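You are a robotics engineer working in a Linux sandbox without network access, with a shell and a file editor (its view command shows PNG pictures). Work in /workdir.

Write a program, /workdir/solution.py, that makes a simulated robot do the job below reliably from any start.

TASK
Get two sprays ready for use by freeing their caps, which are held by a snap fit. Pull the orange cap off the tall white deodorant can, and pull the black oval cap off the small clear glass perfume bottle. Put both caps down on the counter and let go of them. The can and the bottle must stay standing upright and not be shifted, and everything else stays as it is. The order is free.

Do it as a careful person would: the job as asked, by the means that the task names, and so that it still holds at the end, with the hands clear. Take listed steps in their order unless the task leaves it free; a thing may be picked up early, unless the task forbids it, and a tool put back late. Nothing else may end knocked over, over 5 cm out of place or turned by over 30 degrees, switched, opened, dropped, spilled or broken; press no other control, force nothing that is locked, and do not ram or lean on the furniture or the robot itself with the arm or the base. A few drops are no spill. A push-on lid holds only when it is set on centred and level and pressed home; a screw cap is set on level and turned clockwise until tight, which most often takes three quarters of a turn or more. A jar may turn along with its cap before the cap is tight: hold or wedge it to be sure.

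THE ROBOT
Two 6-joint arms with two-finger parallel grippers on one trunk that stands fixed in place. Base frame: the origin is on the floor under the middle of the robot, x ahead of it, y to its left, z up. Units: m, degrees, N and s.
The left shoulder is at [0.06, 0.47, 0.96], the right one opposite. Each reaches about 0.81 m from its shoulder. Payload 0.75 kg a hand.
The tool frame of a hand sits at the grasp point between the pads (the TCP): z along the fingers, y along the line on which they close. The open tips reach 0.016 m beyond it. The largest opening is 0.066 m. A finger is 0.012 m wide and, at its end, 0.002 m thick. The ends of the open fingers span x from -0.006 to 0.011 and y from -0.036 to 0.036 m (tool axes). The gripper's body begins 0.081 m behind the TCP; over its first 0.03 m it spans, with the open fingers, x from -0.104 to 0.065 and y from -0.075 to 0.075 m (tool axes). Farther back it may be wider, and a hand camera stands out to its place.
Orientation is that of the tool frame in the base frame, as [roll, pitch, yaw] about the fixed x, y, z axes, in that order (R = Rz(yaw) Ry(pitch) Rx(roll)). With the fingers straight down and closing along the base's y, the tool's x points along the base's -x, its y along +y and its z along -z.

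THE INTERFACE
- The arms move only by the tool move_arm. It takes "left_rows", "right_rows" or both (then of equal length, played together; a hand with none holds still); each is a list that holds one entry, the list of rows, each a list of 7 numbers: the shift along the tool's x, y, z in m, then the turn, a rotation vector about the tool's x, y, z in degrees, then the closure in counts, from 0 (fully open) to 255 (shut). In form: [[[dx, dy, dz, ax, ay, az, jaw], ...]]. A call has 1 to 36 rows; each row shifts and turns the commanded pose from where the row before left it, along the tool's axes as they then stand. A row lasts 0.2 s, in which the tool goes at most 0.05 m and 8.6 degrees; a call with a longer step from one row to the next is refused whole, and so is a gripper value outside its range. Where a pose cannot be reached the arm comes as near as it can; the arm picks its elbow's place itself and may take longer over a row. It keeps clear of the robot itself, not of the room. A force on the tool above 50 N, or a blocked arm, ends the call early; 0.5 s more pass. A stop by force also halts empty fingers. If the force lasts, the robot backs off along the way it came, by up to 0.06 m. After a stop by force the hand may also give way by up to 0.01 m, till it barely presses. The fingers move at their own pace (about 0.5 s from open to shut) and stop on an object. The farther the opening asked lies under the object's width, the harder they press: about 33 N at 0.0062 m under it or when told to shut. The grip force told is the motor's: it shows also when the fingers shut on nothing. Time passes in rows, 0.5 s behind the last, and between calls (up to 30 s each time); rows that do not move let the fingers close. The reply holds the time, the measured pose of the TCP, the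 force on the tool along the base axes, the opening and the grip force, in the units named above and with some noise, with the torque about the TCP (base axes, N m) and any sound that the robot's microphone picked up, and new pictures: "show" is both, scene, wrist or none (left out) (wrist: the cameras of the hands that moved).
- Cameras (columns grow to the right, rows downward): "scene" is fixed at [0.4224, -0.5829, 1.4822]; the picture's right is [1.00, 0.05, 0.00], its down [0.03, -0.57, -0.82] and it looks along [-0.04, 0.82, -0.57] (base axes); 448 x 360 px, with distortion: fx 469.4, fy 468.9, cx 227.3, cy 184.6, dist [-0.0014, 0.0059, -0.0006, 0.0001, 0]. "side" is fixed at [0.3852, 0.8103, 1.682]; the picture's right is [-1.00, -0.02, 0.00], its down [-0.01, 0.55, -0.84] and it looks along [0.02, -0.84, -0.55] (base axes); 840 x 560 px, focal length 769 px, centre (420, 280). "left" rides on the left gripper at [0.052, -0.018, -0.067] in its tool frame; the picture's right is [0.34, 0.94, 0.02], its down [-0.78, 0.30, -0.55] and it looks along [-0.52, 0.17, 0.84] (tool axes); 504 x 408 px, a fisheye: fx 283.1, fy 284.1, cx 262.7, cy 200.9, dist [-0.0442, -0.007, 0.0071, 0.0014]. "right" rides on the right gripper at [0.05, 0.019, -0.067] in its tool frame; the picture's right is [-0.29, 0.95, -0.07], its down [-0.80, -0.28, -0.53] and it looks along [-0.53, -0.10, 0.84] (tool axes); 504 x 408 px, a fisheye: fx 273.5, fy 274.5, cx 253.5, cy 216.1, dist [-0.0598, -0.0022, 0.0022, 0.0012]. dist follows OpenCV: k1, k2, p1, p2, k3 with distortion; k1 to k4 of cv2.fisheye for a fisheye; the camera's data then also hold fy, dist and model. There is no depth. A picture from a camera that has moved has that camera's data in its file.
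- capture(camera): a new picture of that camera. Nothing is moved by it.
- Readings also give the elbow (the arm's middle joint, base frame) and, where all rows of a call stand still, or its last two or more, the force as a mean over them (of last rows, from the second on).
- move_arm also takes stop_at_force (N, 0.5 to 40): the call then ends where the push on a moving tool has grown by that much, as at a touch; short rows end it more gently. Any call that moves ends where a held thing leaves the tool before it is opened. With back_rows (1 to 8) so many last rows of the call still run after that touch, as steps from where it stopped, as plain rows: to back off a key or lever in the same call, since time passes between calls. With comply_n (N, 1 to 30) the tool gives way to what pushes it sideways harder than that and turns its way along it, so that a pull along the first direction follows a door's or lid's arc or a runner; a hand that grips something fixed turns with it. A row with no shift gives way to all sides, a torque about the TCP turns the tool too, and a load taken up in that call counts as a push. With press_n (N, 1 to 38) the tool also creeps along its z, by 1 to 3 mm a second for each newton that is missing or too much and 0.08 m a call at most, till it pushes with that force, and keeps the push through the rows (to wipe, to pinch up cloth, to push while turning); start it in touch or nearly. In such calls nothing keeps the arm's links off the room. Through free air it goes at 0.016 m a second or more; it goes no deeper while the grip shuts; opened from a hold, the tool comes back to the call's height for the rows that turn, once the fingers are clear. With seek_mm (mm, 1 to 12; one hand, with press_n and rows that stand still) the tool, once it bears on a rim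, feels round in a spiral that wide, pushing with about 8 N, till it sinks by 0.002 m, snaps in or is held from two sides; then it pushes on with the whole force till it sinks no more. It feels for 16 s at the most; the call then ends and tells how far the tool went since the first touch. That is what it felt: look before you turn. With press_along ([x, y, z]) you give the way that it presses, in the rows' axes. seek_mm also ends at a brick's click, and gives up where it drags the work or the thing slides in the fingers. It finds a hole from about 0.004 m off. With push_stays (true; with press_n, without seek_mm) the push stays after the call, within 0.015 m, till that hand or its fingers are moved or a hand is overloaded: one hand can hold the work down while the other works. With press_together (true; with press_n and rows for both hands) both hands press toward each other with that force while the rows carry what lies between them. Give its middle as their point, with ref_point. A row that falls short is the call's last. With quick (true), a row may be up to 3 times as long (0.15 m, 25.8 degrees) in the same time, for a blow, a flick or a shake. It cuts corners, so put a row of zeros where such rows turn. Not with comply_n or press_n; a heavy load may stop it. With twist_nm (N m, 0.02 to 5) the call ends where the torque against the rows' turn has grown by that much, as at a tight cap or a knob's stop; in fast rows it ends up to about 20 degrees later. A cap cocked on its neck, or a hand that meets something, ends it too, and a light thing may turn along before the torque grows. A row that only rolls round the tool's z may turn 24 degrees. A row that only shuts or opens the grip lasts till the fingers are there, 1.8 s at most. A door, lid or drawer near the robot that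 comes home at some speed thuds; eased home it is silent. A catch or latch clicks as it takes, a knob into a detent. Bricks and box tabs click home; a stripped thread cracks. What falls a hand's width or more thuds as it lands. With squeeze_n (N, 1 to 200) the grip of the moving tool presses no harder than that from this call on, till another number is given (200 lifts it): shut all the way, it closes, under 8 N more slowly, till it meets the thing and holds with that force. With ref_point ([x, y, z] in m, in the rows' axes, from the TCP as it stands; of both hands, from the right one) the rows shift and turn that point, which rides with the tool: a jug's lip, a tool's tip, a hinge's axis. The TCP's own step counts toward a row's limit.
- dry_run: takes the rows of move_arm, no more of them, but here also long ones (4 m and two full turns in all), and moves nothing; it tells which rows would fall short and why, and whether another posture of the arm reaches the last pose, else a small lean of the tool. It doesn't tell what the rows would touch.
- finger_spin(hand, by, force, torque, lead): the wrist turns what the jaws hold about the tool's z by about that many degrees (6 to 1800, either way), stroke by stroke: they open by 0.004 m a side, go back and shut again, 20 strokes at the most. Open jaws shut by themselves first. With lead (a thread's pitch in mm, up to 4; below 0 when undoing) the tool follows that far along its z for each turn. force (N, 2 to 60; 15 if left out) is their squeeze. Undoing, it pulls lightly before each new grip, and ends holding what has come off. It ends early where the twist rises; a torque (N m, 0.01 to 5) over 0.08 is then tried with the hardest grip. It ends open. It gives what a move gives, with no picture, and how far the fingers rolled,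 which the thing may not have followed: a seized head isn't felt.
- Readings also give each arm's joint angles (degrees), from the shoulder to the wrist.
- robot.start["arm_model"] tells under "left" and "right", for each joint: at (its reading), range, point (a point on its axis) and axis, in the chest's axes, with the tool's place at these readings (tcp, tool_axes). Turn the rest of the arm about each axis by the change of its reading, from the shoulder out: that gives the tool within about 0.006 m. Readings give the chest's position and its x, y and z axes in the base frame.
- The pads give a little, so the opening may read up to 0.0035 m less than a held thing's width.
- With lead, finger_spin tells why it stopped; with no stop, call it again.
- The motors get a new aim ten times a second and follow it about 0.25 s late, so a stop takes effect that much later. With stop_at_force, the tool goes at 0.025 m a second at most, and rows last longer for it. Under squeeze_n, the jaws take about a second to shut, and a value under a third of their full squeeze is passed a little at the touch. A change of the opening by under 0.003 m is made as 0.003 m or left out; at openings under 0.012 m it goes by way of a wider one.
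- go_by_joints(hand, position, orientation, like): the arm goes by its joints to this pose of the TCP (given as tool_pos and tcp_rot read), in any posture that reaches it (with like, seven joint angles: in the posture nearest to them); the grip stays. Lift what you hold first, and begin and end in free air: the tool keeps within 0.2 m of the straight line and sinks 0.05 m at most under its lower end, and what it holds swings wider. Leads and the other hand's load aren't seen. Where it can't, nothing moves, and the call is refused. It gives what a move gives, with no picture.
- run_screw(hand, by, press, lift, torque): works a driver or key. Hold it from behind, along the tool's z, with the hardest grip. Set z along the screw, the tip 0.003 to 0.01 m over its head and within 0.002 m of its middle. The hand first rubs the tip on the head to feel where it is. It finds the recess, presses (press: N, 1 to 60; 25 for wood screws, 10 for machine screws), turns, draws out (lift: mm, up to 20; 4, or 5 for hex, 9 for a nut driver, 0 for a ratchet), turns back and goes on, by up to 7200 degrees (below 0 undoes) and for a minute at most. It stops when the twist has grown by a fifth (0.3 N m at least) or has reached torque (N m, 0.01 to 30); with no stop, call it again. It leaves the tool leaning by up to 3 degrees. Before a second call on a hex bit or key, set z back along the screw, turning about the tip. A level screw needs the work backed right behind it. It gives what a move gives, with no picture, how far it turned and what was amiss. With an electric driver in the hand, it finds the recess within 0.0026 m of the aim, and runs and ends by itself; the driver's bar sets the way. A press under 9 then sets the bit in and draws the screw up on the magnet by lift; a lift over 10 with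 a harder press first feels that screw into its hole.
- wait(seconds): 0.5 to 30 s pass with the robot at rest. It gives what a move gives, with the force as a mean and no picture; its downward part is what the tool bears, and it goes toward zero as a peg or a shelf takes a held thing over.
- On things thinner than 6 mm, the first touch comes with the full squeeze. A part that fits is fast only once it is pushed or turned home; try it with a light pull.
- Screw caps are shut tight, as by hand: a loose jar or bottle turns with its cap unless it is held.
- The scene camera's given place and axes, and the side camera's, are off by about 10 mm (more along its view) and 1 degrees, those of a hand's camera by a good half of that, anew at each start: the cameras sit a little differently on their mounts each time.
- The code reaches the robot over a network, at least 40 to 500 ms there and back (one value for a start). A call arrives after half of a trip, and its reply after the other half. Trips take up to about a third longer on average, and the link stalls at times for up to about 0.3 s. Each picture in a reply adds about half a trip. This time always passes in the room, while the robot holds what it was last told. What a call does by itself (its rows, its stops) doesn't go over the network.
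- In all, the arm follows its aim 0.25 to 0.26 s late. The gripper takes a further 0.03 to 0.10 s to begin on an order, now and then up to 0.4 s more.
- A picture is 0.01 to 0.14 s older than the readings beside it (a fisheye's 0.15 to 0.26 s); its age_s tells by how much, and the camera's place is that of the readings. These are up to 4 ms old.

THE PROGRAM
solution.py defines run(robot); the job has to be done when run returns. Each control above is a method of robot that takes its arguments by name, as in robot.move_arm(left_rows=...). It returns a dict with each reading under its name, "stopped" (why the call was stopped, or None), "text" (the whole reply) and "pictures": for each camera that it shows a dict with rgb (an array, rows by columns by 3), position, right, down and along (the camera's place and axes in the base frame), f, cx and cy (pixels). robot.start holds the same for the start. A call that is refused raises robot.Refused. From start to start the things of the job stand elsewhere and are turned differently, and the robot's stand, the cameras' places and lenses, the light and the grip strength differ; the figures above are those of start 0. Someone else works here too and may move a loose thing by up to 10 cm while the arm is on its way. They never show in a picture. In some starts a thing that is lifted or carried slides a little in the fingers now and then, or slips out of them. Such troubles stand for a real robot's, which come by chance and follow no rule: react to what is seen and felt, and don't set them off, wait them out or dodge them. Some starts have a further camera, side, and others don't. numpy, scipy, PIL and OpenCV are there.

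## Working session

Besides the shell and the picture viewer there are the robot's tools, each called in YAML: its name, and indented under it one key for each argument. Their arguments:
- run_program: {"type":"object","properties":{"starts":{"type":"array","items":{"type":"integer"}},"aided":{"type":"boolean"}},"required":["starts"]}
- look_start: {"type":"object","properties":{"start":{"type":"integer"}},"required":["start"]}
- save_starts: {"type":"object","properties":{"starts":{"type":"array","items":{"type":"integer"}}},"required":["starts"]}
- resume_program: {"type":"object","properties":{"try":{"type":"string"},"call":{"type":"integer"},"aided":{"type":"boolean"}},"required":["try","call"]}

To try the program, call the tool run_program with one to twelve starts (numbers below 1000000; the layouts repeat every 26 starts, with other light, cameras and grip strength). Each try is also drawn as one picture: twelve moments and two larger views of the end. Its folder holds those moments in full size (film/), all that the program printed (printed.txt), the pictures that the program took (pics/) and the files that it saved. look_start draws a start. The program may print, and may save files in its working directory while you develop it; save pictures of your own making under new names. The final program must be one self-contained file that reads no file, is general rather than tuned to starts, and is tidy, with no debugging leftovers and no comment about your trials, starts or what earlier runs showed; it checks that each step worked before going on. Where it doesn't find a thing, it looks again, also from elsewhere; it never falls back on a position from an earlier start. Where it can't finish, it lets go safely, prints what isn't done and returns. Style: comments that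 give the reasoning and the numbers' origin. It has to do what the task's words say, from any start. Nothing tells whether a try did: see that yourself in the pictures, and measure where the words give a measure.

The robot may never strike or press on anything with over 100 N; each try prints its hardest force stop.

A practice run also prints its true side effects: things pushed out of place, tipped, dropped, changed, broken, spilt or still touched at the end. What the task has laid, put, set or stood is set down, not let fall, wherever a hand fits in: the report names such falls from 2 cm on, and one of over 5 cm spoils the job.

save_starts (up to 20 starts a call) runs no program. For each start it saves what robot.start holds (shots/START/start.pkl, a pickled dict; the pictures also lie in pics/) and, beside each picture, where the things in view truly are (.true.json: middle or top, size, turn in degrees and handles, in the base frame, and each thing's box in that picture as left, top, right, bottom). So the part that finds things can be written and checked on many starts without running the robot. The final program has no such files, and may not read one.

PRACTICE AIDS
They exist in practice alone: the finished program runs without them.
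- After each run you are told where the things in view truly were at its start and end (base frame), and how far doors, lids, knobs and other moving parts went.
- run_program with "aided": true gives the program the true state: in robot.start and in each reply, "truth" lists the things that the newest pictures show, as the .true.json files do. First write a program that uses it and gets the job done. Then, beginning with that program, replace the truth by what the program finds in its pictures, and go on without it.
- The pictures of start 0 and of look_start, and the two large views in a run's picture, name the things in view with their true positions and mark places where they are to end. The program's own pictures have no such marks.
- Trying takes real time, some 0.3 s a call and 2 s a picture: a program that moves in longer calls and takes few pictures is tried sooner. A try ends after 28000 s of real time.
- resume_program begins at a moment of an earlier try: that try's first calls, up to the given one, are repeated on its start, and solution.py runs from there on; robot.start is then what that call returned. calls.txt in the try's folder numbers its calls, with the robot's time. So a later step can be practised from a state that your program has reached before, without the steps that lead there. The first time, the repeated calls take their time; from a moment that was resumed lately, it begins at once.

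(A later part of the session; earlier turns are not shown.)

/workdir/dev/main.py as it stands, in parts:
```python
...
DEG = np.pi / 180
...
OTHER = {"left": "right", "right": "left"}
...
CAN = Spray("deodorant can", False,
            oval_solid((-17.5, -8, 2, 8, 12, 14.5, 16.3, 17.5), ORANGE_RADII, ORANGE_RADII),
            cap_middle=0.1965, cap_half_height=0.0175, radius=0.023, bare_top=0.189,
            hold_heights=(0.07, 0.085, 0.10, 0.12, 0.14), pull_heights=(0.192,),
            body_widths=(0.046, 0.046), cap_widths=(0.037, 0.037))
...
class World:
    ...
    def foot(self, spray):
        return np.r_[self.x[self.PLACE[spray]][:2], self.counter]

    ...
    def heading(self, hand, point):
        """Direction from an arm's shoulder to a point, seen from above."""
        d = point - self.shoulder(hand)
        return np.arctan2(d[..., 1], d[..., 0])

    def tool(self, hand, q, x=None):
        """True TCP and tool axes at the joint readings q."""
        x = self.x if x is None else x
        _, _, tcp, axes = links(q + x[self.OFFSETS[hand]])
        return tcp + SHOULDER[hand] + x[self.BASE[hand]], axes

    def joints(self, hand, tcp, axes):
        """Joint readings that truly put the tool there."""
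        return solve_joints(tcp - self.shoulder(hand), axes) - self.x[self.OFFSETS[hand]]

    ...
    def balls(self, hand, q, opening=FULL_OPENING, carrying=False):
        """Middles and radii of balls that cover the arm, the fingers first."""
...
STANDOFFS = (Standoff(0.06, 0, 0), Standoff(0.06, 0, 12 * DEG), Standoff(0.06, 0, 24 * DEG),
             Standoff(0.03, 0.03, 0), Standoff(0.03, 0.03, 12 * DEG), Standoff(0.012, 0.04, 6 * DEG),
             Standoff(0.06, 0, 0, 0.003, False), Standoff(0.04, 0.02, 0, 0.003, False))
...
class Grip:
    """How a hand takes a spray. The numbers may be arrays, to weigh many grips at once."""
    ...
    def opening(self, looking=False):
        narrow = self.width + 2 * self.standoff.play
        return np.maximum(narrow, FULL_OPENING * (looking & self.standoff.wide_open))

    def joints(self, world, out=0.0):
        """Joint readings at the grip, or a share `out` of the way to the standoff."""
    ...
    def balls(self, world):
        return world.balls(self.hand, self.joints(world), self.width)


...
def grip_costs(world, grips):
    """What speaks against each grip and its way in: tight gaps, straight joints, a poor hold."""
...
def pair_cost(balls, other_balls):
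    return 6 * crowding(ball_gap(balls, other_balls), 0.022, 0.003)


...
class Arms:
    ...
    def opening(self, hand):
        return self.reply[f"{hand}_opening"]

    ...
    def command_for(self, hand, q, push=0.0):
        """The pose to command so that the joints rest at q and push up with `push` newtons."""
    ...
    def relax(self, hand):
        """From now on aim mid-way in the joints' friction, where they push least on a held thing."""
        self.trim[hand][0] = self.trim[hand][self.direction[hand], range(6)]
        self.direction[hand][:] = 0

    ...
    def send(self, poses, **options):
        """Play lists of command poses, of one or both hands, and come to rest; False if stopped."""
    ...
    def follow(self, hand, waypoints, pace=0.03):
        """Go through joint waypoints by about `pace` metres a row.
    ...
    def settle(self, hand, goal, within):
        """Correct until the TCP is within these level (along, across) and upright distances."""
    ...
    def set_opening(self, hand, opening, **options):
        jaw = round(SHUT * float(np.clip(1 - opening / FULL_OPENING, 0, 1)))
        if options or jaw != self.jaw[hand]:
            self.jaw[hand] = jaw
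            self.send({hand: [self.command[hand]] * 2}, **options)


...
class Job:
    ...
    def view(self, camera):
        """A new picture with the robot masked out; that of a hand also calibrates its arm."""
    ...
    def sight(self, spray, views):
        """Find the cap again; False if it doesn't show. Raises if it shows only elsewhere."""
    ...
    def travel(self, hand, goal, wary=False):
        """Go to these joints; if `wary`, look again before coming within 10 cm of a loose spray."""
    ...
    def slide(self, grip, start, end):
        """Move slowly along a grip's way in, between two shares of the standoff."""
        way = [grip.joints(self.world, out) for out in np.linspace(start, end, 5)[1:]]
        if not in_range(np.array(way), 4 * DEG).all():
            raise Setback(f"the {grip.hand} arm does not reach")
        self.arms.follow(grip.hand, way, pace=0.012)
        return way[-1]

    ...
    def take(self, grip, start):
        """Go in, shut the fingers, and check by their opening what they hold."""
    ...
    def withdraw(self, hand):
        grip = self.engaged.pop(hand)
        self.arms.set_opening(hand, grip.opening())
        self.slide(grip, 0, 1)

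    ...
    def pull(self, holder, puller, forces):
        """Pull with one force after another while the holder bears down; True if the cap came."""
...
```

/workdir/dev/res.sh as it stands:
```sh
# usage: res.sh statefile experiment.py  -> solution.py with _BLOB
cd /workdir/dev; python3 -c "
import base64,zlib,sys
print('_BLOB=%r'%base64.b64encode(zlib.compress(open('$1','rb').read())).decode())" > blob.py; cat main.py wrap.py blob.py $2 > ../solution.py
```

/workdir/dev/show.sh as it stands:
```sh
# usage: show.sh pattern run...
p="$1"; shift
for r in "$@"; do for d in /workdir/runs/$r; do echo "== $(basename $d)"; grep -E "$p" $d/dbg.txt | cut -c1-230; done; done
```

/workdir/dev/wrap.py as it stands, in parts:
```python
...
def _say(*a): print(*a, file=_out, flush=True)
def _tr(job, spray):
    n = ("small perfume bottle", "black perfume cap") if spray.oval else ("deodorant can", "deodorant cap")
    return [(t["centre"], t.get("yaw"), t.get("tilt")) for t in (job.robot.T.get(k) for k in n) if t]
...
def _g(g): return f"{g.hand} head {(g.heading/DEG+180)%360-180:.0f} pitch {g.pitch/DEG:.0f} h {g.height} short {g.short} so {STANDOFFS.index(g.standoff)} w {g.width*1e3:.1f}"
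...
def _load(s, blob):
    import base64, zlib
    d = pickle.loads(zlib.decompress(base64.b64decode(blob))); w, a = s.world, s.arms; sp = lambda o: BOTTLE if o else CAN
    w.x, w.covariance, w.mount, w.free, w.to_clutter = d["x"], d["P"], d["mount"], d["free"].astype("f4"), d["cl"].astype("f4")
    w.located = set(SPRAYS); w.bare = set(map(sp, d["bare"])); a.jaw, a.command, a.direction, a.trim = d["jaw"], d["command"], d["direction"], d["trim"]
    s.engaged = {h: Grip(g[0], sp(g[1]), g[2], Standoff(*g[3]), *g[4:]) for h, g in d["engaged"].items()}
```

run_program:
  starts: [1055,1056,1057,18,20]
  aided: true

```text
start 1055: the program ran to its end; ended at 524 s after 241 calls; force stops 0; side effects: none; picture: runs/019_start1055/film.png
truly, at the start (base frame, m): deodorant can middle [0.432, -0.012, 0.951], turned -176.0 degrees; small perfume bottle middle [0.434, -0.094, 0.887], turned -85.0 degrees; deodorant cap middle [0.432, -0.012, 1.053], turned -176.0 degrees; black perfume cap middle [0.434, -0.094, 0.934], turned -85.0 degrees; nail brush middle [0.579, 0.23, 0.873], turned -91.0 degrees; hairbrush middle [0.579, -0.012, 0.876], turned -51.0 degrees
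truly, at the end (base frame, m): deodorant can middle [0.429, 0.012, 0.951], turned 176.0 degrees; small perfume bottle middle [0.436, -0.093, 0.887], turned -85.0 degrees; deodorant button middle [0.429, 0.013, 1.054], slid to -0.0 (shut 0.0, open 0.003); small perfume button middle [0.436, -0.093, 0.926], slid to -0.0 (shut 0.0, open 0.003); deodorant cap middle [0.309, -0.163, 0.876], turned -169.0 degrees; black perfume cap middle [0.349, -0.059, 0.879], turned -119.0 degrees; nail brush middle [0.579, 0.23, 0.873], turned -91.0 degrees; yellow sponge middle [0.612, -0.238, 0.869]
truly, parts that move: toothbrush button slides from 0 (shut) to 2 (open) mm: -0 at the start, -0 to -0 on the way, -0 at the end; left vanity cupboard door turns from 0 (shut) to 108 (open) degrees: 0 at the start, 0 to 0 on the way, 0 at the end; small perfume button slides from 0 (shut) to 3 (open) mm: -0 at the start, -0 to -0 on the way, -0 at the end; top vanity drawer slides from 0 (shut) to 575 (open) mm: 0 at the start, 0 to 0 on the way, 0 at the end; deodorant button slides from 0 (shut) to 3 (open) mm: -0 at the start, -0 to -0 on the way, -0 at the end
Setback: the right hand does not get to its place at the deodorant can.
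Setback: the right hand shut to 0.0122 m at the deodorant can.
Setback: the right hand does not see the cap of the deodorant can.
Not done: the cap is still on the deodorant can.

start 1056: the program ran to its end; ended at 235 s after 111 calls; force stops 0; side effects: none; picture: runs/019_start1056/film.png
truly, at the start (base frame, m): deodorant can middle [0.389, 0.109, 0.961], turned 67.0 degrees; small perfume bottle middle [0.511, -0.193, 0.898], turned -87.0 degrees; black perfume cap middle [0.511, -0.193, 0.945], turned -87.0 degrees; deodorant cap middle [0.389, 0.109, 1.063], turned 67.0 degrees; hairbrush middle [0.655, -0.142, 0.887], turned -107.0 degrees
truly, at the end (base frame, m): deodorant can middle [0.389, 0.108, 0.961], turned 67.0 degrees; small perfume bottle middle [0.511, -0.194, 0.898], turned -87.0 degrees; deodorant button middle [0.389, 0.108, 1.064], slid to -0.0 (shut 0.0, open 0.003); small perfume button middle [0.511, -0.194, 0.936], slid to -0.0 (shut 0.0, open 0.003); deodorant cap middle [0.494, 0.227, 0.884], turned 67.0 degrees; black perfume cap middle [0.456, -0.153, 0.876], turned -128.0 degrees
truly, parts that move: toothbrush button slides from 0 (shut) to 2 (open) mm: -0 at the start, -0 to -0 on the way, -0 at the end; top vanity drawer slides from 0 (shut) to 575 (open) mm: 0 at the start, 0 to 0 on the way, 0 at the end; left vanity cupboard door turns from 0 (shut) to 108 (open) degrees: 0 at the start, 0 to 0 on the way, 0 at the end; mirror light button slides from 0 (shut) to 3 (open) mm: -0 at the start, -0 to -0 on the way, -0 at the end; second vanity drawer slides from 0 (shut) to 575 (open) mm: 0 at the start, 0 to 0 on the way, 0 at the end; third vanity drawer slides from 0 (shut) to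 575 (open) mm: 0 at the start, 0 to 0 on the way, 0 at the end; deodorant button slides from 0 (shut) to 3 (open) mm: -0 at the start, -0 to -0 on the way, -0 at the end; small perfume button slides from 0 (shut) to 3 (open) mm: -0 at the start, -0 to -0 on the way, -0 at the end

start 1057: the program ran to its end; ended at 284 s after 118 calls; force stops 0; side effects: none; picture: runs/019_start1057/film.png
truly, at the start (base frame, m): deodorant can middle [0.462, 0.112, 0.954], turned 71.0 degrees; small perfume bottle middle [0.517, -0.19, 0.89], turned -86.0 degrees; deodorant cap middle [0.462, 0.112, 1.056], turned 71.0 degrees; black perfume cap middle [0.517, -0.19, 0.937], turned -86.0 degrees
truly, at the end (base frame, m): deodorant can middle [0.461, 0.11, 0.954], turned 71.0 degrees; small perfume bottle middle [0.516, -0.192, 0.89], turned -86.0 degrees; deodorant button middle [0.461, 0.11, 1.057], slid to -0.0 (shut 0.0, open 0.003); small perfume button middle [0.516, -0.192, 0.929], slid to -0.0 (shut 0.0, open 0.003); deodorant cap middle [0.516, 0.238, 0.877], turned 71.0 degrees; black perfume cap middle [0.468, -0.099, 0.868], turned -114.0 degrees
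truly, parts that move: top vanity drawer slides from 0 (shut) to 575 (open) mm: 0 at the start, 0 to 0 on the way, 0 at the end; second vanity drawer slides from 0 (shut) to 575 (open) mm: 0 at the start, 0 to 0 on the way, 0 at the end; dryer switch slides from 0 (shut) to 16 (open) mm: -0 at the start, -0 to -0 on the way, -0 at the end; third vanity drawer slides from 0 (shut) to 575 (open) mm: 0 at the start, 0 to 0 on the way, 0 at the end; toothbrush button slides from 0 (shut) to 2 (open) mm: -0 at the start, -0 to -0 on the way, -0 at the end; deodorant button slides from 0 (shut) to 3 (open) mm: -0 at the start, -0 to -0 on the way, -0 at the end; left vanity cupboard door turns from 0 (shut) to 108 (open) degrees: 0 at the start, 0 to 0 on the way, 0 at the end; small perfume button slides from 0 (shut) to 3 (open) mm: -0 at the start, -0 to -0 on the way, -0 at the end
Setback: the two hands cannot both get at the perfume bottle where it stands.

start 18: the program ran to its end; ended at 269 s after 116 calls; force stops 0; side effects: none; picture: runs/019_start18/film.png
truly, at the start (base frame, m): deodorant can middle [0.495, -0.021, 0.962], turned -60.0 degrees; small perfume bottle middle [0.505, -0.087, 0.898], turned -103.0 degrees; deodorant cap middle [0.495, -0.021, 1.064], turned -60.0 degrees; black perfume cap middle [0.505, -0.087, 0.945], turned -103.0 degrees
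truly, at the end (base frame, m): deodorant can middle [0.494, -0.02, 0.962], turned -60.0 degrees; small perfume bottle middle [0.505, -0.088, 0.898], turned -104.0 degrees; deodorant button middle [0.494, -0.02, 1.065], slid to -0.0 (shut 0.0, open 0.003); deodorant cap middle [0.479, -0.176, 0.885], turned -62.0 degrees; small perfume button middle [0.505, -0.088, 0.937], slid to -0.0 (shut 0.0, open 0.003); black perfume cap middle [0.413, -0.06, 0.89], turned -104.0 degrees
truly, parts that move: mirror light button slides from 0 (shut) to 3 (open) mm: -0 at the start, -0 to -0 on the way, -0 at the end; left vanity cupboard door turns from 0 (shut) to 108 (open) degrees: 0 at the start, 0 to 0 on the way, 0 at the end; toothbrush button slides from 0 (shut) to 2 (open) mm: -0 at the start, -0 to -0 on the way, -0 at the end; top vanity drawer slides from 0 (shut) to 575 (open) mm: 0 at the start, 0 to 0 on the way, 0 at the end; small perfume button slides from 0 (shut) to 3 (open) mm: -0 at the start, -0 to -0 on the way, -0 at the end; dryer switch slides from 0 (shut) to 16 (open) mm: -0 at the start, -0 to -0 on the way, -0 at the end; deodorant button slides from 0 (shut) to 3 (open) mm: -0 at the start, -0 to -0 on the way, -0 at the end

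start 20: the program ran to its end; ended at 242 s after 115 calls; force stops 0; side effects: none; picture: runs/019_start20/film.png
truly, at the start (base frame, m): deodorant can middle [0.455, -0.097, 0.959], turned 72.0 degrees; small perfume bottle middle [0.468, -0.177, 0.896], turned -85.0 degrees; deodorant cap middle [0.455, -0.097, 1.062], turned 72.0 degrees; black perfume cap middle [0.468, -0.177, 0.943], turned -85.0 degrees; yellow sponge middle [0.619, -0.362, 0.878]
truly, at the end (base frame, m): deodorant can middle [0.456, -0.097, 0.96], turned 72.0 degrees; small perfume bottle middle [0.469, -0.178, 0.896], turned -85.0 degrees; deodorant button middle [0.456, -0.096, 1.063], slid to -0.0 (shut 0.0, open 0.003); small perfume button middle [0.469, -0.178, 0.934], slid to -0.0 (shut 0.0, open 0.003); deodorant cap middle [0.44, -0.284, 0.882], turned 70.0 degrees; black perfume cap middle [0.35, -0.191, 0.874], turned 36.0 degrees
truly, parts that move: toothbrush button slides from 0 (shut) to 2 (open) mm: -0 at the start, -0 to -0 on the way, -0 at the end; left vanity cupboard door turns from 0 (shut) to 108 (open) degrees: 0 at the start, 0 to 0 on the way, 0 at the end; top vanity drawer slides from 0 (shut) to 575 (open) mm: 0 at the start, 0 to 0 on the way, 0 at the end; small perfume button slides from 0 (shut) to 3 (open) mm: -0 at the start, -0 to -0 on the way, -0 at the end; mirror light button slides from 0 (shut) to 3 (open) mm: -0 at the start, -0 to -0 on the way, -0 at the end; deodorant button slides from 0 (shut) to 3 (open) mm: -0 at the start, -0 to -0 on the way, -0 at the end
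```

```bash
cd /workdir/dev; grep -v "    cap " ../runs/019_start1055/dbg.txt | cut -c1-240 | head -70
```

```text
#12 survey [('perfume bottle', array([435.9, -98.6, 854.6]), 98), ('deodorant can', array([432.8, -16.8, 854.6]), 0)] mount [0.98, 1.0] off [-0.1 -0.2 -0.1 -1.3 -0.3  2.8  0.3  0.1  0.2 -3.7  1.1 -1.1] [ 0.1  0.2  0.2 -0.  -0.2 -0.1] 3.7s
plan perfume bottle hold right head 0 pitch 34 h 0.033 short 0.004 so 0 w 23.0 | pull left head -113 pitch 36 h 0.085 short 0.004 so 0 w 28.4 gaps 42 11 6 5s
#35 opening right 0.037 0.037
#36 slid right [ 0.3  0.3 -1.4]
#36 settle right 0.48 [ 0.3  0.3 -1.4] [ 0.  -0.2 -0.1] q [  26.9   30.    98.2   76.4   51.7 -115.1] [-8.3, -6.0, 3.3]
#38 took right head 0 pitch 34 h 0.033 short 0.004 so 0 w 23.0 0.0214 31.9 [([0.435, -0.094, 0.887], -85.0, 0), ([0.435, -0.094, 0.934], -85.0, 0)]
#39 opening left 0.0424 0.0421
#42 opening left 0.0424 0.0421
#43 slid left [-0.3  0.5 -0.1]
#43 settle left 0.44 [-0.3  0.5 -0.1] [0.  0.  0.1] q [-67.8  49.2  50.5  53.3  53.3 -76.3] [-11.6, 23.2, 1.2]
#45 took left head -113 pitch 36 h 0.085 short 0.004 so 0 w 28.4 0.0274 31.8 [([0.435, -0.094, 0.887], -85.0, 0), ([0.435, -0.094, 0.934], -84.0, 0)]
   !! 47 heard: pop
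PULLED perf left r 0.68 pitch 36 ff 13 pop grip 28.3 open 0.0274 0.0265 holder drift [ 2.7 -1.4  0.9]
    pull 46 l [ 0.  -0.3  0.3] F[ -9.  28. -13.] 0.0274 r [0.2 0.  0.2] F[-0. -0.  8.] 0.0214
    pull 47 l [ 3.5 -2.9 13.2] F[-1.  4. -8.] 0.0265 r [ 0.6 -1.5 -0.1] F[-6. -5. 10.] 0.0214
    pull 48 l [ 4.  -3.6 18.2] F[-9. 22. -2.] 0.0265 r [ 2.7 -1.4  0.9] F[ 3. -0.  1.] 0.0214
#57 opening left 0.0312 0.0313
#58 opening left 0.0512 0.0513
#59 put [350.  -60.  890.5] [980.6 911.2 903.1 899.8 898.4 895.7 893.2 893.3 888.5 888.2] [([0.436, -0.093, 0.888], -84.0, 0), ([0.354, -0.057, 0.879], -79.0, 0)]
#62 opening right 0.037 0.0375
plan deodorant can hold left head -109 pitch 18 h 0.07 short 0.0 so 0 w 46.0 | pull right head 45 pitch 60 h 0.192 short 0.009 so 0 w 37.0 gaps 36 49 49 10s
#79 opening left 0.06 0.06
#80 slid left [ 1.1 -1.4 -1. ]
#82 settle left 0.21 [0.3 0.6 0. ] [ 0.1  0.  -0. ] q [-35.6  47.7  67.8 -77.6  69.6 107.3] [16.2, -11.8, -6.2]
#84 took left head -110 pitch 18 h 0.07 short 0.0 so 0 w 46.0 0.0437 32.5 [([0.431, -0.012, 0.951], -176.0, 0), ([0.431, -0.012, 1.053], -176.0, 0)]
#85 opening right 0.051 0.0515
#86 opening right 0.051 0.0515
#87 slid right [-0.8 -0.9 -2.6]
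#88 settle right 0.84 [0.7 1.3 1.3] [ 0.2 -0.3  0.1] q [51.2 25.7 59.2  0.  63.3  8.3] [-16.5, -19.2, -8.6]
#90 took right head 45 pitch 60 h 0.192 short 0.009 so 0 w 37.0 0.0357 31.9 [([0.431, -0.012, 0.951], -176.0, 0), ([0.431, -0.012, 1.053], -176.0, 0)]
PULLED deod right r 0.60 pitch 60 ff 25  grip 28.6 open 0.0354 0.0345 holder drift [-0.1  1.  -0.1]
    pull 91 l [0.  0.  0.1] F[ 5. -2.  8.] 0.0437 r [-0.1 -0.2  0.9] F[-11. -15. -13.] 0.0354
    pull 92 l [0.  0.1 0.1] F[11. -5. 10.] 0.0437 r [ 0.3 -0.1  1.9] F[-1. -3. -9.] 0.035
    pull 93 l [0.1 0.6 0.1] F[ 5. -3. 13.] 0.0437 r [0.7 1.2 2.7] F[ 8. 10. -8.] 0.035
    pull 94 l [0.1 0.6 0. ] F[ 1. -2. 16.] 0.0437 r [0.7 1.2 2.8] F[ -4.  -3. -19.] 0.035
    pull 95 l [ 0.2  0.9 -0.1] F[ 5. -3. 19.] 0.0437 r [1.2 2.3 4.3] F[  6.   6. -17.] 0.0347
    pull 96 l [-0.1  1.  -0.1] F[-3.  4.  1.] 0.0437 r [1.6 2.9 4.5] F[ -8. -12.  -8.] 0.0345
#97 opening right 0.051 0.0506
#98 opening right 0.051 0.0506
#99 slid right [-1.1  0.8 -2.9]
#101 settle right 0.37 [-0.5 -1.  -0. ] [ 0.1  0.3 -0.1] q [51.1 25.4 59.7  0.2 63.5  8.5] [3.9, 5.5, -3.2]
#103 took right head 45 pitch 60 h 0.192 short 0.009 so 0 w 37.0 0.0357 31.7 [([0.432, -0.011, 0.951], -177.0, 1), ([0.433, -0.011, 1.053], -172.0, 1)]
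PULLED deod right r 0.60 pitch 60 ff 36  grip 29.2 open 0.0357 0.0347 holder drift [-0.7  2.6 -3.7]
    pull 104 l [-0.2  0.3  0. ] F[ 17. -11.  10.] 0.0435 r [-0.4  0.5  0.3] F[-0. -0. -9.] 0.0357
    pull 105 l [-0.7  2.2 -3.7] F[ 9. -9. 24.] 0.043 r [0.9 5.3 3.4] F[ 13.  17. -18.] 0.0352
    pull 106 l [-0.7  2.6 -3.7] F[-12.  10.   1.] 0.043 r [2.1 7.2 5. ] F[4. 4. 1.] 0.0347
#107 opening right 0.051 0.0508
#108 opening right 0.051 0.0508
#109 slid right [-0.2  1.5  3.6]
#112 settle right 0.50 [ 0.2 -0.2 -0.7] [ 0.2  0.  -0.1] q [51.1 25.4 59.9  0.1 63.1  8.5] [7.3, 10.2, -0.6]
#114 took right head 45 pitch 60 h 0.192 short 0.009 so 0 w 37.0 0.0352 31.9 [([0.433, -0.007, 0.955], -180.0, 3), ([0.437, -0.005, 1.057], -173.0, 3)]
   !! 116 stopped in row 4 (right hand): the held thing left the tool; the commanded pose is now the measured one
PULLED deod right r 0.61 pitch 60 ff 44  grip 25.5 open 0.035 0.0 holder drift [-2.   0.1 -9.3]
    pull 115 l [-0.1  0.2 -0.3] F[ 8. -6.  9.] 0.043 r [-0.5  0.4  0.1] F[ 5.  7. -8.] 0.035
    pull 116 l [ -4.8   3.8 -22.6] F[ 2. -2. -1.] 0.0412 r [-0.9 -0.8 56.9] F[10. 11. 10.] 0.0
    pull 117 l [-2.   0.1 -9.3] F[ 4. -4. -9.] 0.0412 r [-5.8 -5.8 86.8] F[1. 3. 6.] 0.0
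#118 opening right 0.051 0.0506
#119 opening right 0.051 0.0506
#120 slid right [-3.4 -1.  13.6]
#125 settle right 6.97 [-0.5 -5.4 10.4] [ 0.2 -0.7 -0.2] q [51.  24.2 59.9 -0.4 63.8  8.4] [16.5, 21.4, 9.3]
  setback in take the right hand does not get to its place at the deodorant can
  setback in take the right hand does not get to its place at the deodorant can
#125 opening right 0.051 0.0506
#130 opening left 0.06 0.0603
#144 survey [('perfume bottle', array([430.6, -98.5, 856.4]), 95), ('deodorant can', array([426.7,  -7. , 856.4]), 0)] mount [0.98, 1.0] off [ 0.1 -0.4  0.3 -1.8 -0.7  3.7  0.9  0.1 -0.1 -3.9  1.7 -0.6] [ 0.5  0.4 -0.  -0.4 -0.  -0.2] 2.0s
plan deodorant can hold left head -94 pitch 18 h 0.07 short 0.0 so 0 w 46.0 | pull right head 46 pitch 60 h 0.192 short 0.009 so 0 w 37.0 gaps 38 49 44 10s
#158 opening left 0.06 0.06
#159 slid left [ 1.  -0.5 -0.3]
#160 settle left 0.63 [ 0.6 -0.2 -1. ] [-0.  -0.4 -0.1] q [-37.4  37.9  87.1 -91.8  52.9 117.4] [11.3, -7.4, -7.1]
#162 took left head -93 pitch 18 h 0.07 short 0.0 so 0 w 46.0 0.0432 31.7 [([0.43, -0.003, 0.951], 176.0, 0), ([0.43, -0.002, 1.053], -177.0, 0)]
```

```bash
cd /workdir/dev; grep -v "    cap " ../runs/019_start1055/dbg.txt | cut -c1-200 | tail -n +71 | grep -v opening | head -42; sh show.sh "PULLED|FAILED|REJ" '019_start105[67]' 019_start18 019_start20
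```

```text
#165 slid right [-1.4 -0.8 -1.1]
#165 settle right 0.74 [-1.4 -0.8 -1.1] [-0.1  0.1  0.3] q [51.9 26.9 57.5  0.2 64.2  8. ] [0.6, 0.6, 5.4]
#167 took right head 46 pitch 60 h 0.192 short 0.009 so 0 w 37.0 0.0368 31.5 [([0.43, -0.002, 0.951], 176.0, 0), ([0.43, -0.002, 1.053], -177.0, 0)]
PULLED deod right r 0.60 pitch 60 ff 25  grip 32.2 open 0.0366 0.035 holder drift [0.7 0.5 0.1]
    pull 168 l [0.1 0.1 0. ] F[-1. -1.  7.] 0.0432 r [-0.3 -0.1  0.6] F[-12. -16. -20.] 0.0366
    pull 169 l [0.5 0.5 0.1] F[-3.  3. 12.] 0.0432 r [0.6 1.4 2.4] F[16. 21.  1.] 0.0359
    pull 170 l [0.4 0.4 0.1] F[ 6. -3. 13.] 0.0432 r [0.3 0.9 2.5] F[ -5.  -5. -20.] 0.0357
    pull 171 l [0.6 0.4 0.2] F[-6.  3. 17.] 0.0432 r [1.4 2.1 3.4] F[  6.   6. -15.] 0.0354
    pull 172 l [0.6 0.5 0.1] F[ 1. -2. 19.] 0.0432 r [1.4 2.2 4.9] F[  7.   8. -15.] 0.035
    pull 173 l [0.7 0.5 0.1] F[ 1. -1.  2.] 0.0432 r [2.1 2.8 5.2] F[ 0. -2. -2.] 0.035
#176 slid right [-0.8 -1.1 -5.1]
#177 settle right 0.13 [ 0.1 -0.1  0.2] [ 0.2 -0.4  0.1] q [52.  26.8 57.6 -0.2 63.7  8.3] [5.2, 6.4, -2.7]
#179 took right head 46 pitch 60 h 0.192 short 0.009 so 0 w 37.0 0.035 31.8 [([0.431, -0.001, 0.951], 176.0, 1), ([0.431, -0.001, 1.053], -171.0, 1)]
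PULLED deod right r 0.61 pitch 60 ff 36  grip 29.5 open 0.035 0.0338 holder drift [ 0.1  2.3 -3.4]
    pull 180 l [0.4 0.2 0.1] F[ 7. -5. 10.] 0.0432 r [0.4 0.9 0.4] F[13. 17. -1.] 0.035
    pull 181 l [-0.1  2.4 -3.3] F[-1. -0. 24.] 0.043 r [1.2 4.4 3.6] F[  9.  15. -20.] 0.0345
    pull 182 l [ 0.1  2.3 -3.4] F[-5.  4.  1.] 0.043 r [2.7 5.8 6.2] F[ 9. 11.  4.] 0.0338
#185 slid right [-2.3  0.9 -1.1]
#186 settle right 0.81 [ 0.1  0.2 -1.2] [ 0.1 -0.2 -0. ] q [51.9 27.  57.5 -0.1 63.7  8.4] [-14.7, -17.5, -9.3]
#188 took right head 46 pitch 60 h 0.192 short 0.009 so 0 w 37.0 0.0354 30.9 [([0.433, 0.002, 0.952], 176.0, 2), ([0.436, 0.004, 1.054], -170.0, 2)]
   !! 191 heard: pop
PULLED deod right r 0.62 pitch 60 ff 44 pop grip 30.8 open 0.0354 0.0324 holder drift [ -3.    3.4 -11.7]
    pull 189 l [ 0.2  0.4 -0.2] F[ 1. -2.  9.] 0.043 r [-0.3  0.2  0.3] F[ -8. -11. -20.] 0.0354
    pull 190 l [ -0.4   5.1 -12.3] F[ 4. -4. 26.] 0.0416 r [ 0.9  8.7 11.4] F[  6.  11. -20.] 0.0334
    pull 191 l [ -3.    3.4 -11.7] F[-6.  3.  0.] 0.0414 r [ 1.4  8.7 28.7] F[2. 1. 5.] 0.0324
#194 slid right [-0.5  2.7  4.2]
#197 settle right 0.74 [ 0.6 -0.6  1. ] [-0.  -0.1 -0.2] q [51.9 27.1 56.8 -0.2 64.5  8.6] [0.3, 1.4, -6.7]
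  setback in take the right hand shut to 0.0122 m at the deodorant can
  setback in take the right hand shut to 0.0122 m at the deodorant can
#237 survey [('perfume bottle', array([431.1, -98.6, 856.6]), 95), ('deodorant can', array([427.4,  -7.4, 856.6]), 0)] mount [0.98, 1.0] off [ 0.1 -0.4  0.3 -1.8 -0.7  3.6  0.8  0.1 -0.1 -3.9  1.7 -0.
plan deodorant can hold left head -122 pitch 18 h 0.07 short 0.0 so 0 w 46.0 | pull right head 46 pitch 60 h 0.192 short 0.009 so 0 w 37.0 gaps 38 49 53 10s
#240 sight FAILED deodorant can ['right']
max force read (32, 46) cpu 59
== 019_start1056
#15 sight FAILED deodorant can ['left', 'right']
#18 sight FAILED deodorant can ['left', 'right']
#39 sight FAILED deodorant can ['left']
PULLED perf left r 0.80 pitch 4 ff 21 pop grip 32.0 open 0.0208 0.0208 holder drift [-0.2 -0.8  0.1]
PULLED deod left r 0.50 pitch 72 ff 21 pop grip 31.8 open 0.0368 0.0368 holder drift [ 0.3 -1.  -0.3]
== 019_start1057
#31 sight FAILED perfume bottle ['left', 'right']
PULLED deod left r 0.56 pitch 64 ff 25 pop grip 27.8 open 0.0369 0.0369 holder drift [-0.3 -0.9 -0.2]
PULLED perf left r 0.79 pitch 8 ff 17 pop grip 27.0 open 0.0181 0.0181 holder drift [-0.4 -0.1  0. ]
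== 019_start18
#19 sight FAILED deodorant can ['left', 'right']
PULLED perf left r 0.71 pitch 24 ff 9 pop grip 32.4 open 0.03 0.03 holder drift [-0.2 -0.1  0.2]
PULLED deod right r 0.63 pitch 48 ff 13 pop grip 29.0 open 0.0363 0.0355 holder drift [ 0.   0.3 -0.2]
== 019_start20
PULLED perf left r 0.76 pitch 4 ff 17 pop grip 27.0 open 0.026 0.026 holder drift [ 0.1 -0.1 -0.1]
PULLED deod right r 0.56 pitch 44 ff 25 pop grip 23.8 open 0.0365 0.0356 holder drift [ 0.5  0.3 -0.2]
```

```bash
cd /workdir/dev; cat > x_prof.py <<'E'
def _x(s):
    _load(s,_BLOB); w,a=s.world,s.arms; a.adrift=set(); h='right'
    G=Grip(h,CAN,True,STANDOFFS[0],48*DEG,60*DEG,.2,.009)
    s.travel(h,G.joints(w,1)); a.set_opening(h,.051); s.slide(G,1,0)
    for p,sh,hs in ((60,.009,(.200,.196,.192,.189,.186,.183,.180)),(44,.009,(.196,.192,.189,.186,.183)),(20,.004,(.196,.192,.189,.186,.183))):
        for z in hs:
            G=replace(G,pitch=p*DEG,short=sh,height=z); q=G.joints(w)
            a.follow(h,[q],pace=.008); a.settle(h,q,(.001,.001,.001)); a.set_opening(h,0,squeeze_n=200)
            t=w.tool(h,a.joints(h))[0]-w.tool(h,q)[0]
            _say('PROF',p,z,t*1e3,a.opening(h),a.reply[h+'_grip_force']); a.set_opening(h,.052)
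Job.run=_x
E
sh res.sh ../runs/019_start1055/state84.pkl x_prof.py; sed -n 83,88p ../runs/019_start1055/calls.txt | cut -c1-100
```

```text
83 174.4 s move_arm
84 176.0 s move_arm
85 177.7 s move_arm
86 182.0 s move_arm
87 184.8 s move_arm
88 186.1 s move_arm
```

resume_program:
  try: "019_start1055"
  call: 84
  aided: true

```text
start 1055: the program ran to its end; ended at 320 s after 79 calls; force stops 0; side effects: deodorant is still touched; deodorant/cap is still touched; picture: runs/020_start1055/film.png
truly, at the start (base frame, m): deodorant can middle [0.432, -0.012, 0.951], turned -176.0 degrees; small perfume bottle middle [0.434, -0.094, 0.887], turned -85.0 degrees; deodorant cap middle [0.432, -0.012, 1.053], turned -176.0 degrees; black perfume cap middle [0.434, -0.094, 0.934], turned -85.0 degrees; nail brush middle [0.579, 0.23, 0.873], turned -91.0 degrees; hairbrush middle [0.579, -0.012, 0.876], turned -51.0 degrees
truly, at the end (base frame, m): deodorant can middle [0.437, 0.006, 0.953], turned -175.0 degrees; small perfume bottle middle [0.436, -0.093, 0.887], turned -85.0 degrees; deodorant cap middle [0.442, 0.031, 1.052], turned -179.0 degrees; small perfume button middle [0.436, -0.093, 0.926], slid to -0.0 (shut 0.0, open 0.003); black perfume cap middle [0.354, -0.057, 0.879], turned -79.0 degrees; hairbrush middle [0.579, -0.012, 0.876], turned -51.0 degrees; comb middle [0.706, -0.021, 0.858], turned -73.0 degrees; nail brush middle [0.579, 0.23, 0.873], turned -91.0 degrees; yellow sponge middle [0.612, -0.238, 0.869]; lid middle [0.758, -0.215, 0.904], turned -49.0 degrees; clay mask jar middle [0.758, -0.215, 0.881], turned -49.0 degrees; top vanity drawer middle [0.566, 0.32, 0.74], slid to 0.0 (shut 0.0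, open 0.575); hair dryer middle [0.752, 0.234, 0.885], turned -150.0 degrees; toothbrush button middle [0.86, -0.001, 0.966], slid to -0.0 (shut 0.0, open 0.002); green brush head middle [0.872, -0.001, 1.055], turned -88.0 degrees; electric toothbrush middle [0.874, -0.001, 0.95], turned -88.0 degrees
truly, parts that move: left vanity cupboard door turns from 0 (shut) to 108 (open) degrees: 0 at the start, 0 to 0 on the way, 0 at the end; top vanity drawer slides from 0 (shut) to 575 (open) mm: 0 at the start, 0 to 0 on the way, 0 at the end; small perfume button slides from 0 (shut) to 3 (open) mm: -0 at the start, -0 to -0 on the way, -0 at the end; toothbrush button slides from 0 (shut) to 2 (open) mm: -0 at the start, -0 to -0 on the way, -0 at the end
```

```bash
cd /workdir/dev; sh show.sh "PROF|Error|setback" '020*'
```

```text
== 020_start1055
PROF 60 0.2 [0.2 1.1 0.9] 0.0347 32.6
PROF 60 0.196 [-0.  -0.8  0.7] 0.0359 33.0
PROF 60 0.192 [ 0.3 -0.5 -0.4] 0.0368 33.1
PROF 60 0.189 [1.1 1.6 0.5] 0.037 33.5
PROF 60 0.186 [-1.5  0.3  4.5] 0.0359 32.4
PROF 60 0.183 [0.2 0.1 3.4] 0.0 23.5
PROF 60 0.18 [-0.9  1.1  0.6] 0.0 25.7
PROF 44 0.196 [-0.   0.6 -0.5] 0.0 25.5
PROF 44 0.192 [-0.3  0.9  0.1] 0.0 26.0
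PROF 44 0.189 [ 0.3 -0.8 -1.3] 0.0 25.7
PROF 44 0.186 [-0.5  0.3  1. ] 0.0 25.1
PROF 44 0.183 [0.2 0.9 0.5] 0.0 25.5
PROF 20 0.196 [ 1.1 -1.8  0.3] 0.0 25.7
PROF 20 0.192 [ 0.6 -0.7  0.5] 0.0 25.9
PROF 20 0.189 [-0.6  0.  -1.1] 0.0 25.7
PROF 20 0.186 [-1.5  0.8 -1.4] 0.0 22.9
PROF 20 0.183 [ 1.1 -0.2  0.2] 0.0 26.1
```

```bash
cd /workdir/dev; python3 - <<'E'
import pickle,glob
L=pickle.load(open('../runs/020_start1055/log.pkl','rb'))
for k in range(8,34):
    n,kw,r=L[k]; print(k,r['clock'],r['right_tool_pos'],r['right_opening'],r['right_force'],r['left_tool_pos'],r['left_opening'])
E
ls ../runs/020_start1055/film; python3 - <<'E'
from PIL import Image
import glob
F=sorted(glob.glob('/workdir/runs/020_start1055/film/*'))
print([Image.open(f).size for f in F[:3]])
E
```

```text
8 192.3 [0.4275, -0.0139, 1.0656] 0.0359 [17.7, 21.4, 8.6] [0.4244, -0.0149, 0.9228] 0.0437
9 194.0 [0.4275, -0.0138, 1.0647] 0.0517 [17.1, 22.0, 7.7] [0.4244, -0.0149, 0.9228] 0.0437
10 195.3 [0.428, -0.0138, 1.0604] 0.0517 [16.7, 21.6, 7.4] [0.4244, -0.0149, 0.9228] 0.0437
11 197.1 [0.4279, -0.0137, 1.0605] 0.0368 [18.1, 20.8, 8.1] [0.4244, -0.0149, 0.9228] 0.0437
12 198.8 [0.428, -0.014, 1.0607] 0.0517 [17.2, 21.5, 8.2] [0.4244, -0.0149, 0.9228] 0.0437
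13 200.2 [0.4281, -0.013, 1.0583] 0.0517 [2.3, 2.5, 7.0] [0.4244, -0.0149, 0.9228] 0.0437
14 201.9 [0.4289, -0.0117, 1.0585] 0.037 [4.7, 6.4, 9.9] [0.4246, -0.0147, 0.9227] 0.0437
15 203.7 [0.4279, -0.0131, 1.054] 0.052 [-10.9, -13.7, -5.7] [0.4245, -0.0147, 0.9227] 0.0437
16 205.0 [0.4292, -0.013, 1.0541] 0.052 [14.1, 15.8, 4.3] [0.4244, -0.0147, 0.9227] 0.0437
17 206.4 [0.429, -0.0135, 1.0553] 0.052 [17.1, 19.9, 6.9] [0.4244, -0.0147, 0.9227] 0.0437
18 207.7 [0.4275, -0.0135, 1.0543] 0.052 [13.8, 16.9, 4.7] [0.4244, -0.0147, 0.9227] 0.0437
19 209.4 [0.4262, -0.013, 1.0594] 0.0359 [16.1, 19.2, 8.6] [0.4264, -0.0134, 0.9242] 0.0432
20 211.2 [0.426, -0.0132, 1.0572] 0.0517 [15.8, 19.5, 7.3] [0.4251, -0.0145, 0.9242] 0.0432
21 212.5 [0.4263, -0.0117, 1.0487] 0.0517 [-0.6, 0.6, 5.0] [0.4251, -0.0145, 0.9242] 0.0432
22 213.8 [0.4269, -0.0134, 1.0503] 0.0517 [11.8, 14.5, 2.1] [0.4251, -0.0145, 0.9242] 0.0432
23 215.2 [0.4282, -0.0132, 1.0539] 0.0517 [-1.7, -0.7, -7.8] [0.4251, -0.0145, 0.9242] 0.0432
24 216.5 [0.4285, -0.0138, 1.0524] 0.0517 [3.3, 2.8, 7.5] [0.4251, -0.0145, 0.9242] 0.0432
25 218.4 [0.428, -0.0132, 1.0554] 0.0 [-2.1, -0.1, 5.5] [0.4286, -0.0118, 0.9254] 0.043
26 220.2 [0.4284, -0.0132, 1.0489] 0.0515 [5.2, 5.4, 6.9] [0.4249, -0.0146, 0.9254] 0.0426
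27 221.5 [0.4276, -0.0146, 1.0486] 0.0515 [9.7, 11.3, 1.6] [0.4249, -0.0146, 0.9254] 0.0426
28 222.8 [0.4262, -0.0121, 1.0487] 0.0515 [-12.8, -16.8, -5.8] [0.4249, -0.0146, 0.9254] 0.0426
29 224.2 [0.4278, -0.0124, 1.0487] 0.0515 [-16.5, -17.6, -8.9] [0.4249, -0.0146, 0.9254] 0.0426
30 226.1 [0.4269, -0.0123, 1.0495] 0.0 [-15.3, -18.9, -8.6] [0.4262, -0.014, 0.926] 0.0421
31 227.8 [0.4276, -0.0125, 1.0495] 0.0517 [-13.0, -14.6, -5.8] [0.4259, -0.0142, 0.926] 0.0421
32 231.8 [0.4299, -0.0192, 1.0668] 0.0517 [13.0, 17.3, 4.5] [0.4257, -0.0143, 0.926] 0.0421
33 233.1 [0.43, -0.0194, 1.0652] 0.0517 [0.9, 0.9, 6.2] [0.4257, -0.0145, 0.9259] 0.0421
00_0s.png
01_19s.png
02_47s.png
03_64s.png
04_84s.png
05_101s.png
06_128s.png
07_161s.png
08_191s.png
09_226s.png
10_282s.png
11_320s.png
[(640, 400), (640, 400), (640, 400)]
```

```bash
cd /workdir/dev
cat > x_cap.py <<'E'
def _trial(s,hold,p,sh,z,forces,hd=None):
    w,a=s.world,s.arms; h=OTHER[hold.hand]
    H=w.heading(h,w.foot(CAN))+np.arange(-70,71,2)*DEG if hd is None else np.array([hd*DEG]); n=np.ones(len(H))
    GG=Grip(h,CAN,True,STANDOFFS[0],H,p*DEG*n,z*n,sh*n); c=grip_costs(w,GG)+pair_cost(GG.balls(w),hold.balls(w))
    if not np.isfinite(c.min()): _say('TRIAL none',p); return
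    G=Grip(h,CAN,True,STANDOFFS[0],H[c.argmin()],p*DEG,z,sh)
    s.travel(h,G.joints(w,1)); k=w.PLACE[CAN]; w.covariance[k,k]+=np.diag([.003,.003,0])**2; s.sight(CAN,[s.view(h)])
    _say('TRIAL',_g(G),_tr(s,CAN))
    q=a.joints(hold.hand); a.relax(hold.hand); a.send({hold.hand:[a.command_for(hold.hand,q,-12)]})
    s.take(G,1); s.pull(hold.hand,h,forces)
    if 'pop' in a.heard: return True
    s.withdraw(h)
def _x(s):
    _load(s,_BLOB); s.arms.adrift=set(); hold=list(s.engaged.values())[0]
    for v in _V:
        if _trial(s,hold,*v): break
Job.run=_x
E
cat > v.py <<'E'
_R=range(9,46,4); _V=[(72,.009,.190,_R),(44,.009,.190,_R),(30,.004,.192,_R),(12,-.012,.194,_R),(12,0,.191,_R)]
E
sh res.sh ../runs/019_start1055/state84.pkl "x_cap.py v.py"; cat > pulls.sh <<'E'
for d in /workdir/runs/$1; do grep -E "TRIAL|PULLED|    pull|Error|setback|stopped" $d/dbg.txt | sed -E 's/ +/ /g; s/\[ /[/g; s/holder drift.*//' | cut -c1-170; done
E
```

```text
(no output)
```

resume_program:
  try: "019_start1055"
  call: 84
  aided: true

```text
start 1055: the program ran to its end; ended at 202 s after 15 calls; force stops 0; side effects: deodorant is still touched; deodorant/cap is still touched; picture: runs/021_start1055/film.png
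truly, at the start (base frame, m): deodorant can middle [0.432, -0.012, 0.951], turned -176.0 degrees; small perfume bottle middle [0.434, -0.094, 0.887], turned -85.0 degrees; deodorant cap middle [0.432, -0.012, 1.053], turned -176.0 degrees; black perfume cap middle [0.434, -0.094, 0.934], turned -85.0 degrees; nail brush middle [0.579, 0.23, 0.873], turned -91.0 degrees; hairbrush middle [0.579, -0.012, 0.876], turned -51.0 degrees
truly, at the end (base frame, m): deodorant can middle [0.431, -0.011, 0.951], turned -177.0 degrees; small perfume bottle middle [0.436, -0.093, 0.887], turned -85.0 degrees; deodorant cap middle [0.432, -0.011, 1.068], turned -169.0 degrees; small perfume button middle [0.436, -0.093, 0.926], slid to -0.0 (shut 0.0, open 0.003); black perfume cap middle [0.354, -0.057, 0.879], turned -79.0 degrees; hairbrush middle [0.579, -0.012, 0.876], turned -51.0 degrees; comb middle [0.706, -0.021, 0.858], turned -73.0 degrees; nail brush middle [0.579, 0.23, 0.873], turned -91.0 degrees; yellow sponge middle [0.612, -0.238, 0.869]; lid middle [0.758, -0.215, 0.904], turned -49.0 degrees; clay mask jar middle [0.758, -0.215, 0.881], turned -49.0 degrees; top vanity drawer middle [0.566, 0.32, 0.74], slid to 0.0 (shut 0.0, open 0.575); hair dryer middle [0.752, 0.234, 0.885], turned -150.0 degrees; electric toothbrush middle [0.874, -0.001, 0.95], turned -88.0 degrees; green brush head middle [0.872, -0.001, 1.055], turned -88.0 degrees; toothbrush charger middle [0.874, -0.001, 0.871], turned -88.0 degrees
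truly, parts that move: small perfume button slides from 0 (shut) to 3 (open) mm: -0 at the start, -0 to -0 on the way, -0 at the end; top vanity drawer slides from 0 (shut) to 575 (open) mm: 0 at the start, 0 to 0 on the way, 0 at the end
```

```bash
cd /workdir/dev; sh pulls.sh '021*'
```

```text
TRIAL none 72
TRIAL right head 49 pitch 44 h 0.19 short 0.009 so 0 w 37.0 [([0.431, -0.012, 0.951], -176.0, 0), ([0.431, -0.012, 1.053], -176.0, 0)]
PULLED deod right r 0.59 pitch 44 ff 25 pop grip 31.5 open 0.0368 0.0347 
 pull 10 l [-0.2 0.1 0. ] F[17. -12. 8.] 0.0437 r [-0.2 0.3 0.2] F[5. 6. -7.] 0.0368
 pull 11 l [0. 0.3 0. ] F[11. -8. 10.] 0.0437 r [0.4 0.8 1.2] F[8. 8. -6.] 0.0363
 pull 12 l [0. 0.4 -0.1] F[12. -10. 13.] 0.0437 r [0.2 1.1 1.4] F[3. 6. -13.] 0.0363
 pull 13 l [0.1 0.6 0. ] F[-2. 0. 15.] 0.0437 r [0.7 1.5 2.2] F[1. 3. -17.] 0.0361
 pull 14 l [0.3 0.9 -0.1] F[16. -11. 19.] 0.0437 r [1.7 2.6 6.1] F[3. 1. -19.] 0.0347
 pull 15 l [-0.8 0.6 -0.7] F[-2. 1. 0.] 0.0435 r [1. 1.2 20.8] F[2. 2. 4.] 0.0347
```

```bash
cd /workdir/dev; grep -h "heard" ../runs/021*/dbg.txt; for r in 013_start9 014_start9 015_start9 016_start9; do echo $r; grep -E "heard|PULLED|    pull|took right|took left" ../runs/$r/dbg.txt | sed -E 's/ +/ /g; s/\[ /[/g; s/holder drift.*//' | cut -c1-130 | tail -14; done; cat x_w.py; tail -20 ../runs/016_start9/dbg.txt | cut -c1-150
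```

```text
   !! 15 heard: pop
013_start9
#28 took right 0.0422 29.3 [([0.373, 0.188, 0.955], -163.0, 0), ([0.373, 0.189, 1.057], -163.0, 0)]
#33 took left 0.0378 29.5 [([0.373, 0.188, 0.955], -163.0, 0), ([0.373, 0.188, 1.057], -163.0, 0)]
 pull 34 l [-0.1 0. 0.2] F[1. 1. -7.] 0.0378 r [-0.1 0. -0.1] F[-1. -9. 0.] 0.0422
 pull 35 l [-0.3 0.1 0.2] F[-1. 2. -13.] 0.0378 r [-0.2 0. -0.1] F[1. 3. 2.] 0.0422
 pull 36 l [-0.4 0.2 0.2] F[-1. 2. -15.] 0.0378 r [-0.2 0. 0. ] F[2. 10. 5.] 0.0422
 pull 37 l [-0.6 0.2 0.3] F[0. 0. -15.] 0.0378 r [-0.6 0. -0.1] F[-3. -12. 10.] 0.0422
 pull 38 l [-0.8 0.2 0.5] F[-5. 5. -24.] 0.0378 r [-1. 0.2 0.2] F[1. -1. 11.] 0.0422
 pull 39 l [0. -1. 1.7] F[-1. 2. -21.] 0.0374 r [-0.7 -0.1 0.2] F[0. 1. 14.] 0.0421
 pull 40 l [0.5 -1.4 2.2] F[6. -4. -16.] 0.0373 r [-0.3 -0.4 0.2] F[4. 16. 17.] 0.0421
 pull 41 l [0.5 -2.1 3.8] F[1. 1. -26.] 0.037 r [-0.4 -0.9 0.3] F[5. 19. 20.] 0.0421
 pull 42 l [0.6 -2.2 3.9] F[2. -1. -22.] 0.0368 r [-0.3 -0.9 0.3] F[5. 18. 22.] 0.0421
 pull 43 l [1. -3.6 9. ] F[4. -5. -20.] 0.035 r [-0.7 -1.4 -0.8] F[-4. -17. 25.] 0.042
 pull 44 l [1.1 -3.8 10.2] F[4. -2. -22.] 0.0346 r [-0.5 -1.5 -0.8] F[4. 9. 29.] 0.0419
014_start9
#27 took left 0.0432 28.6 [([0.374, 0.188, 0.955], -163.0, 0), ([0.374, 0.188, 1.057], -163.0, 0)]
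#33 took right 0.0354 29.3 [([0.374, 0.187, 0.955], -163.0, 0), ([0.373, 0.187, 1.057], -163.0, 0)]
 pull 34 l [0.1 0. 0.1] F[-4. 0. 0.] 0.0431 r [-0.2 0.2 0. ] F[1. 4. -0.] 0.0354
 pull 35 l [0.1 0. 0. ] F[-0. 0. 4.] 0.0431 r [-0.3 0.2 0.1] F[-5. -8. -7.] 0.0354
 pull 36 l [-0.4 0.1 0.2] F[-6. -0. 6.] 0.0431 r [-0.8 0.7 0.2] F[10. 16. -1.] 0.0354
 pull 37 l [-0.5 0.2 0. ] F[-0. -1. 8.] 0.0431 r [-0.8 0.7 0.1] F[-4. -4. -10.] 0.0353
 pull 38 l [-0.6 0.2 -0.1] F[3. -0. 12.] 0.0431 r [-0.6 0.7 0.6] F[5. 8. -8.] 0.035
 pull 39 l [-0.6 0.1 -0.1] F[4. -1. 14.] 0.0431 r [0.3 1.2 3.5] F[4. 8. -17.] 0.0341
 pull 40 l [-0.6 0.1 -0.2] F[4. -2. 18.] 0.0431 r [0.1 1.3 3.5] F[12. 21. -16.] 0.0341
 pull 41 l [-0.5 0. -0.3] F[6. -2. 20.] 0.0431 r [0.2 1.3 3.5] F[10. 19. -20.] 0.034
 pull 42 l [-0.5 -0.5 -0.9] F[10. -3. 22.] 0.043 r [0.3 1.5 3.9] F[9. 14. -24.] 0.0338
 pull 43 l [-1.6 -0.5 -1.3] F[-0. 0. 0.] 0.0427 r [0.1 2.7 9.3] F[-3. -4. 0.] 0.0325
 puller: [arms.command_for(puller, gripped[puller], force)]})
015_start9
016_start9
 !! 2 heard: pop
def _x(self):
    _load(self, _BLOB); w, a = self.world, self.arms
    holder, puller = "left", "right"
    g = {h: a.joints(h) for h in SIDE}; p0 = {h: a.pose(h) for h in SIDE}
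    a.direction = {holder: np.zeros(6, int), puller: np.array([0, -1, 0, 0, 0, 0])}
    def say(t):
        r = a.reply; print(t, r.get("heard"), *[f"{h[0]} {(a.pose(h)[0]-p0[h][0])*1e3} {rotvec(p0[h][1].T@a.pose(h)[1])/DEG} F{np.array(r[h+'_force']).round()} {r[h+'_opening']}" for h in SIDE])
    def go(f, roll=0):
        a.send({holder: [a.command_for(holder, g[holder], -f - 2)], puller: [a.command_for(puller, g[puller] + np.eye(6)[5] * roll * DEG, f)]}); say((f, roll))
    a.send({holder: [a.command_for(holder, g[holder], -20)]}); go(26)
Job.run = _x
   !! 2 heard: pop
max force read (46, 2) cpu 0
```

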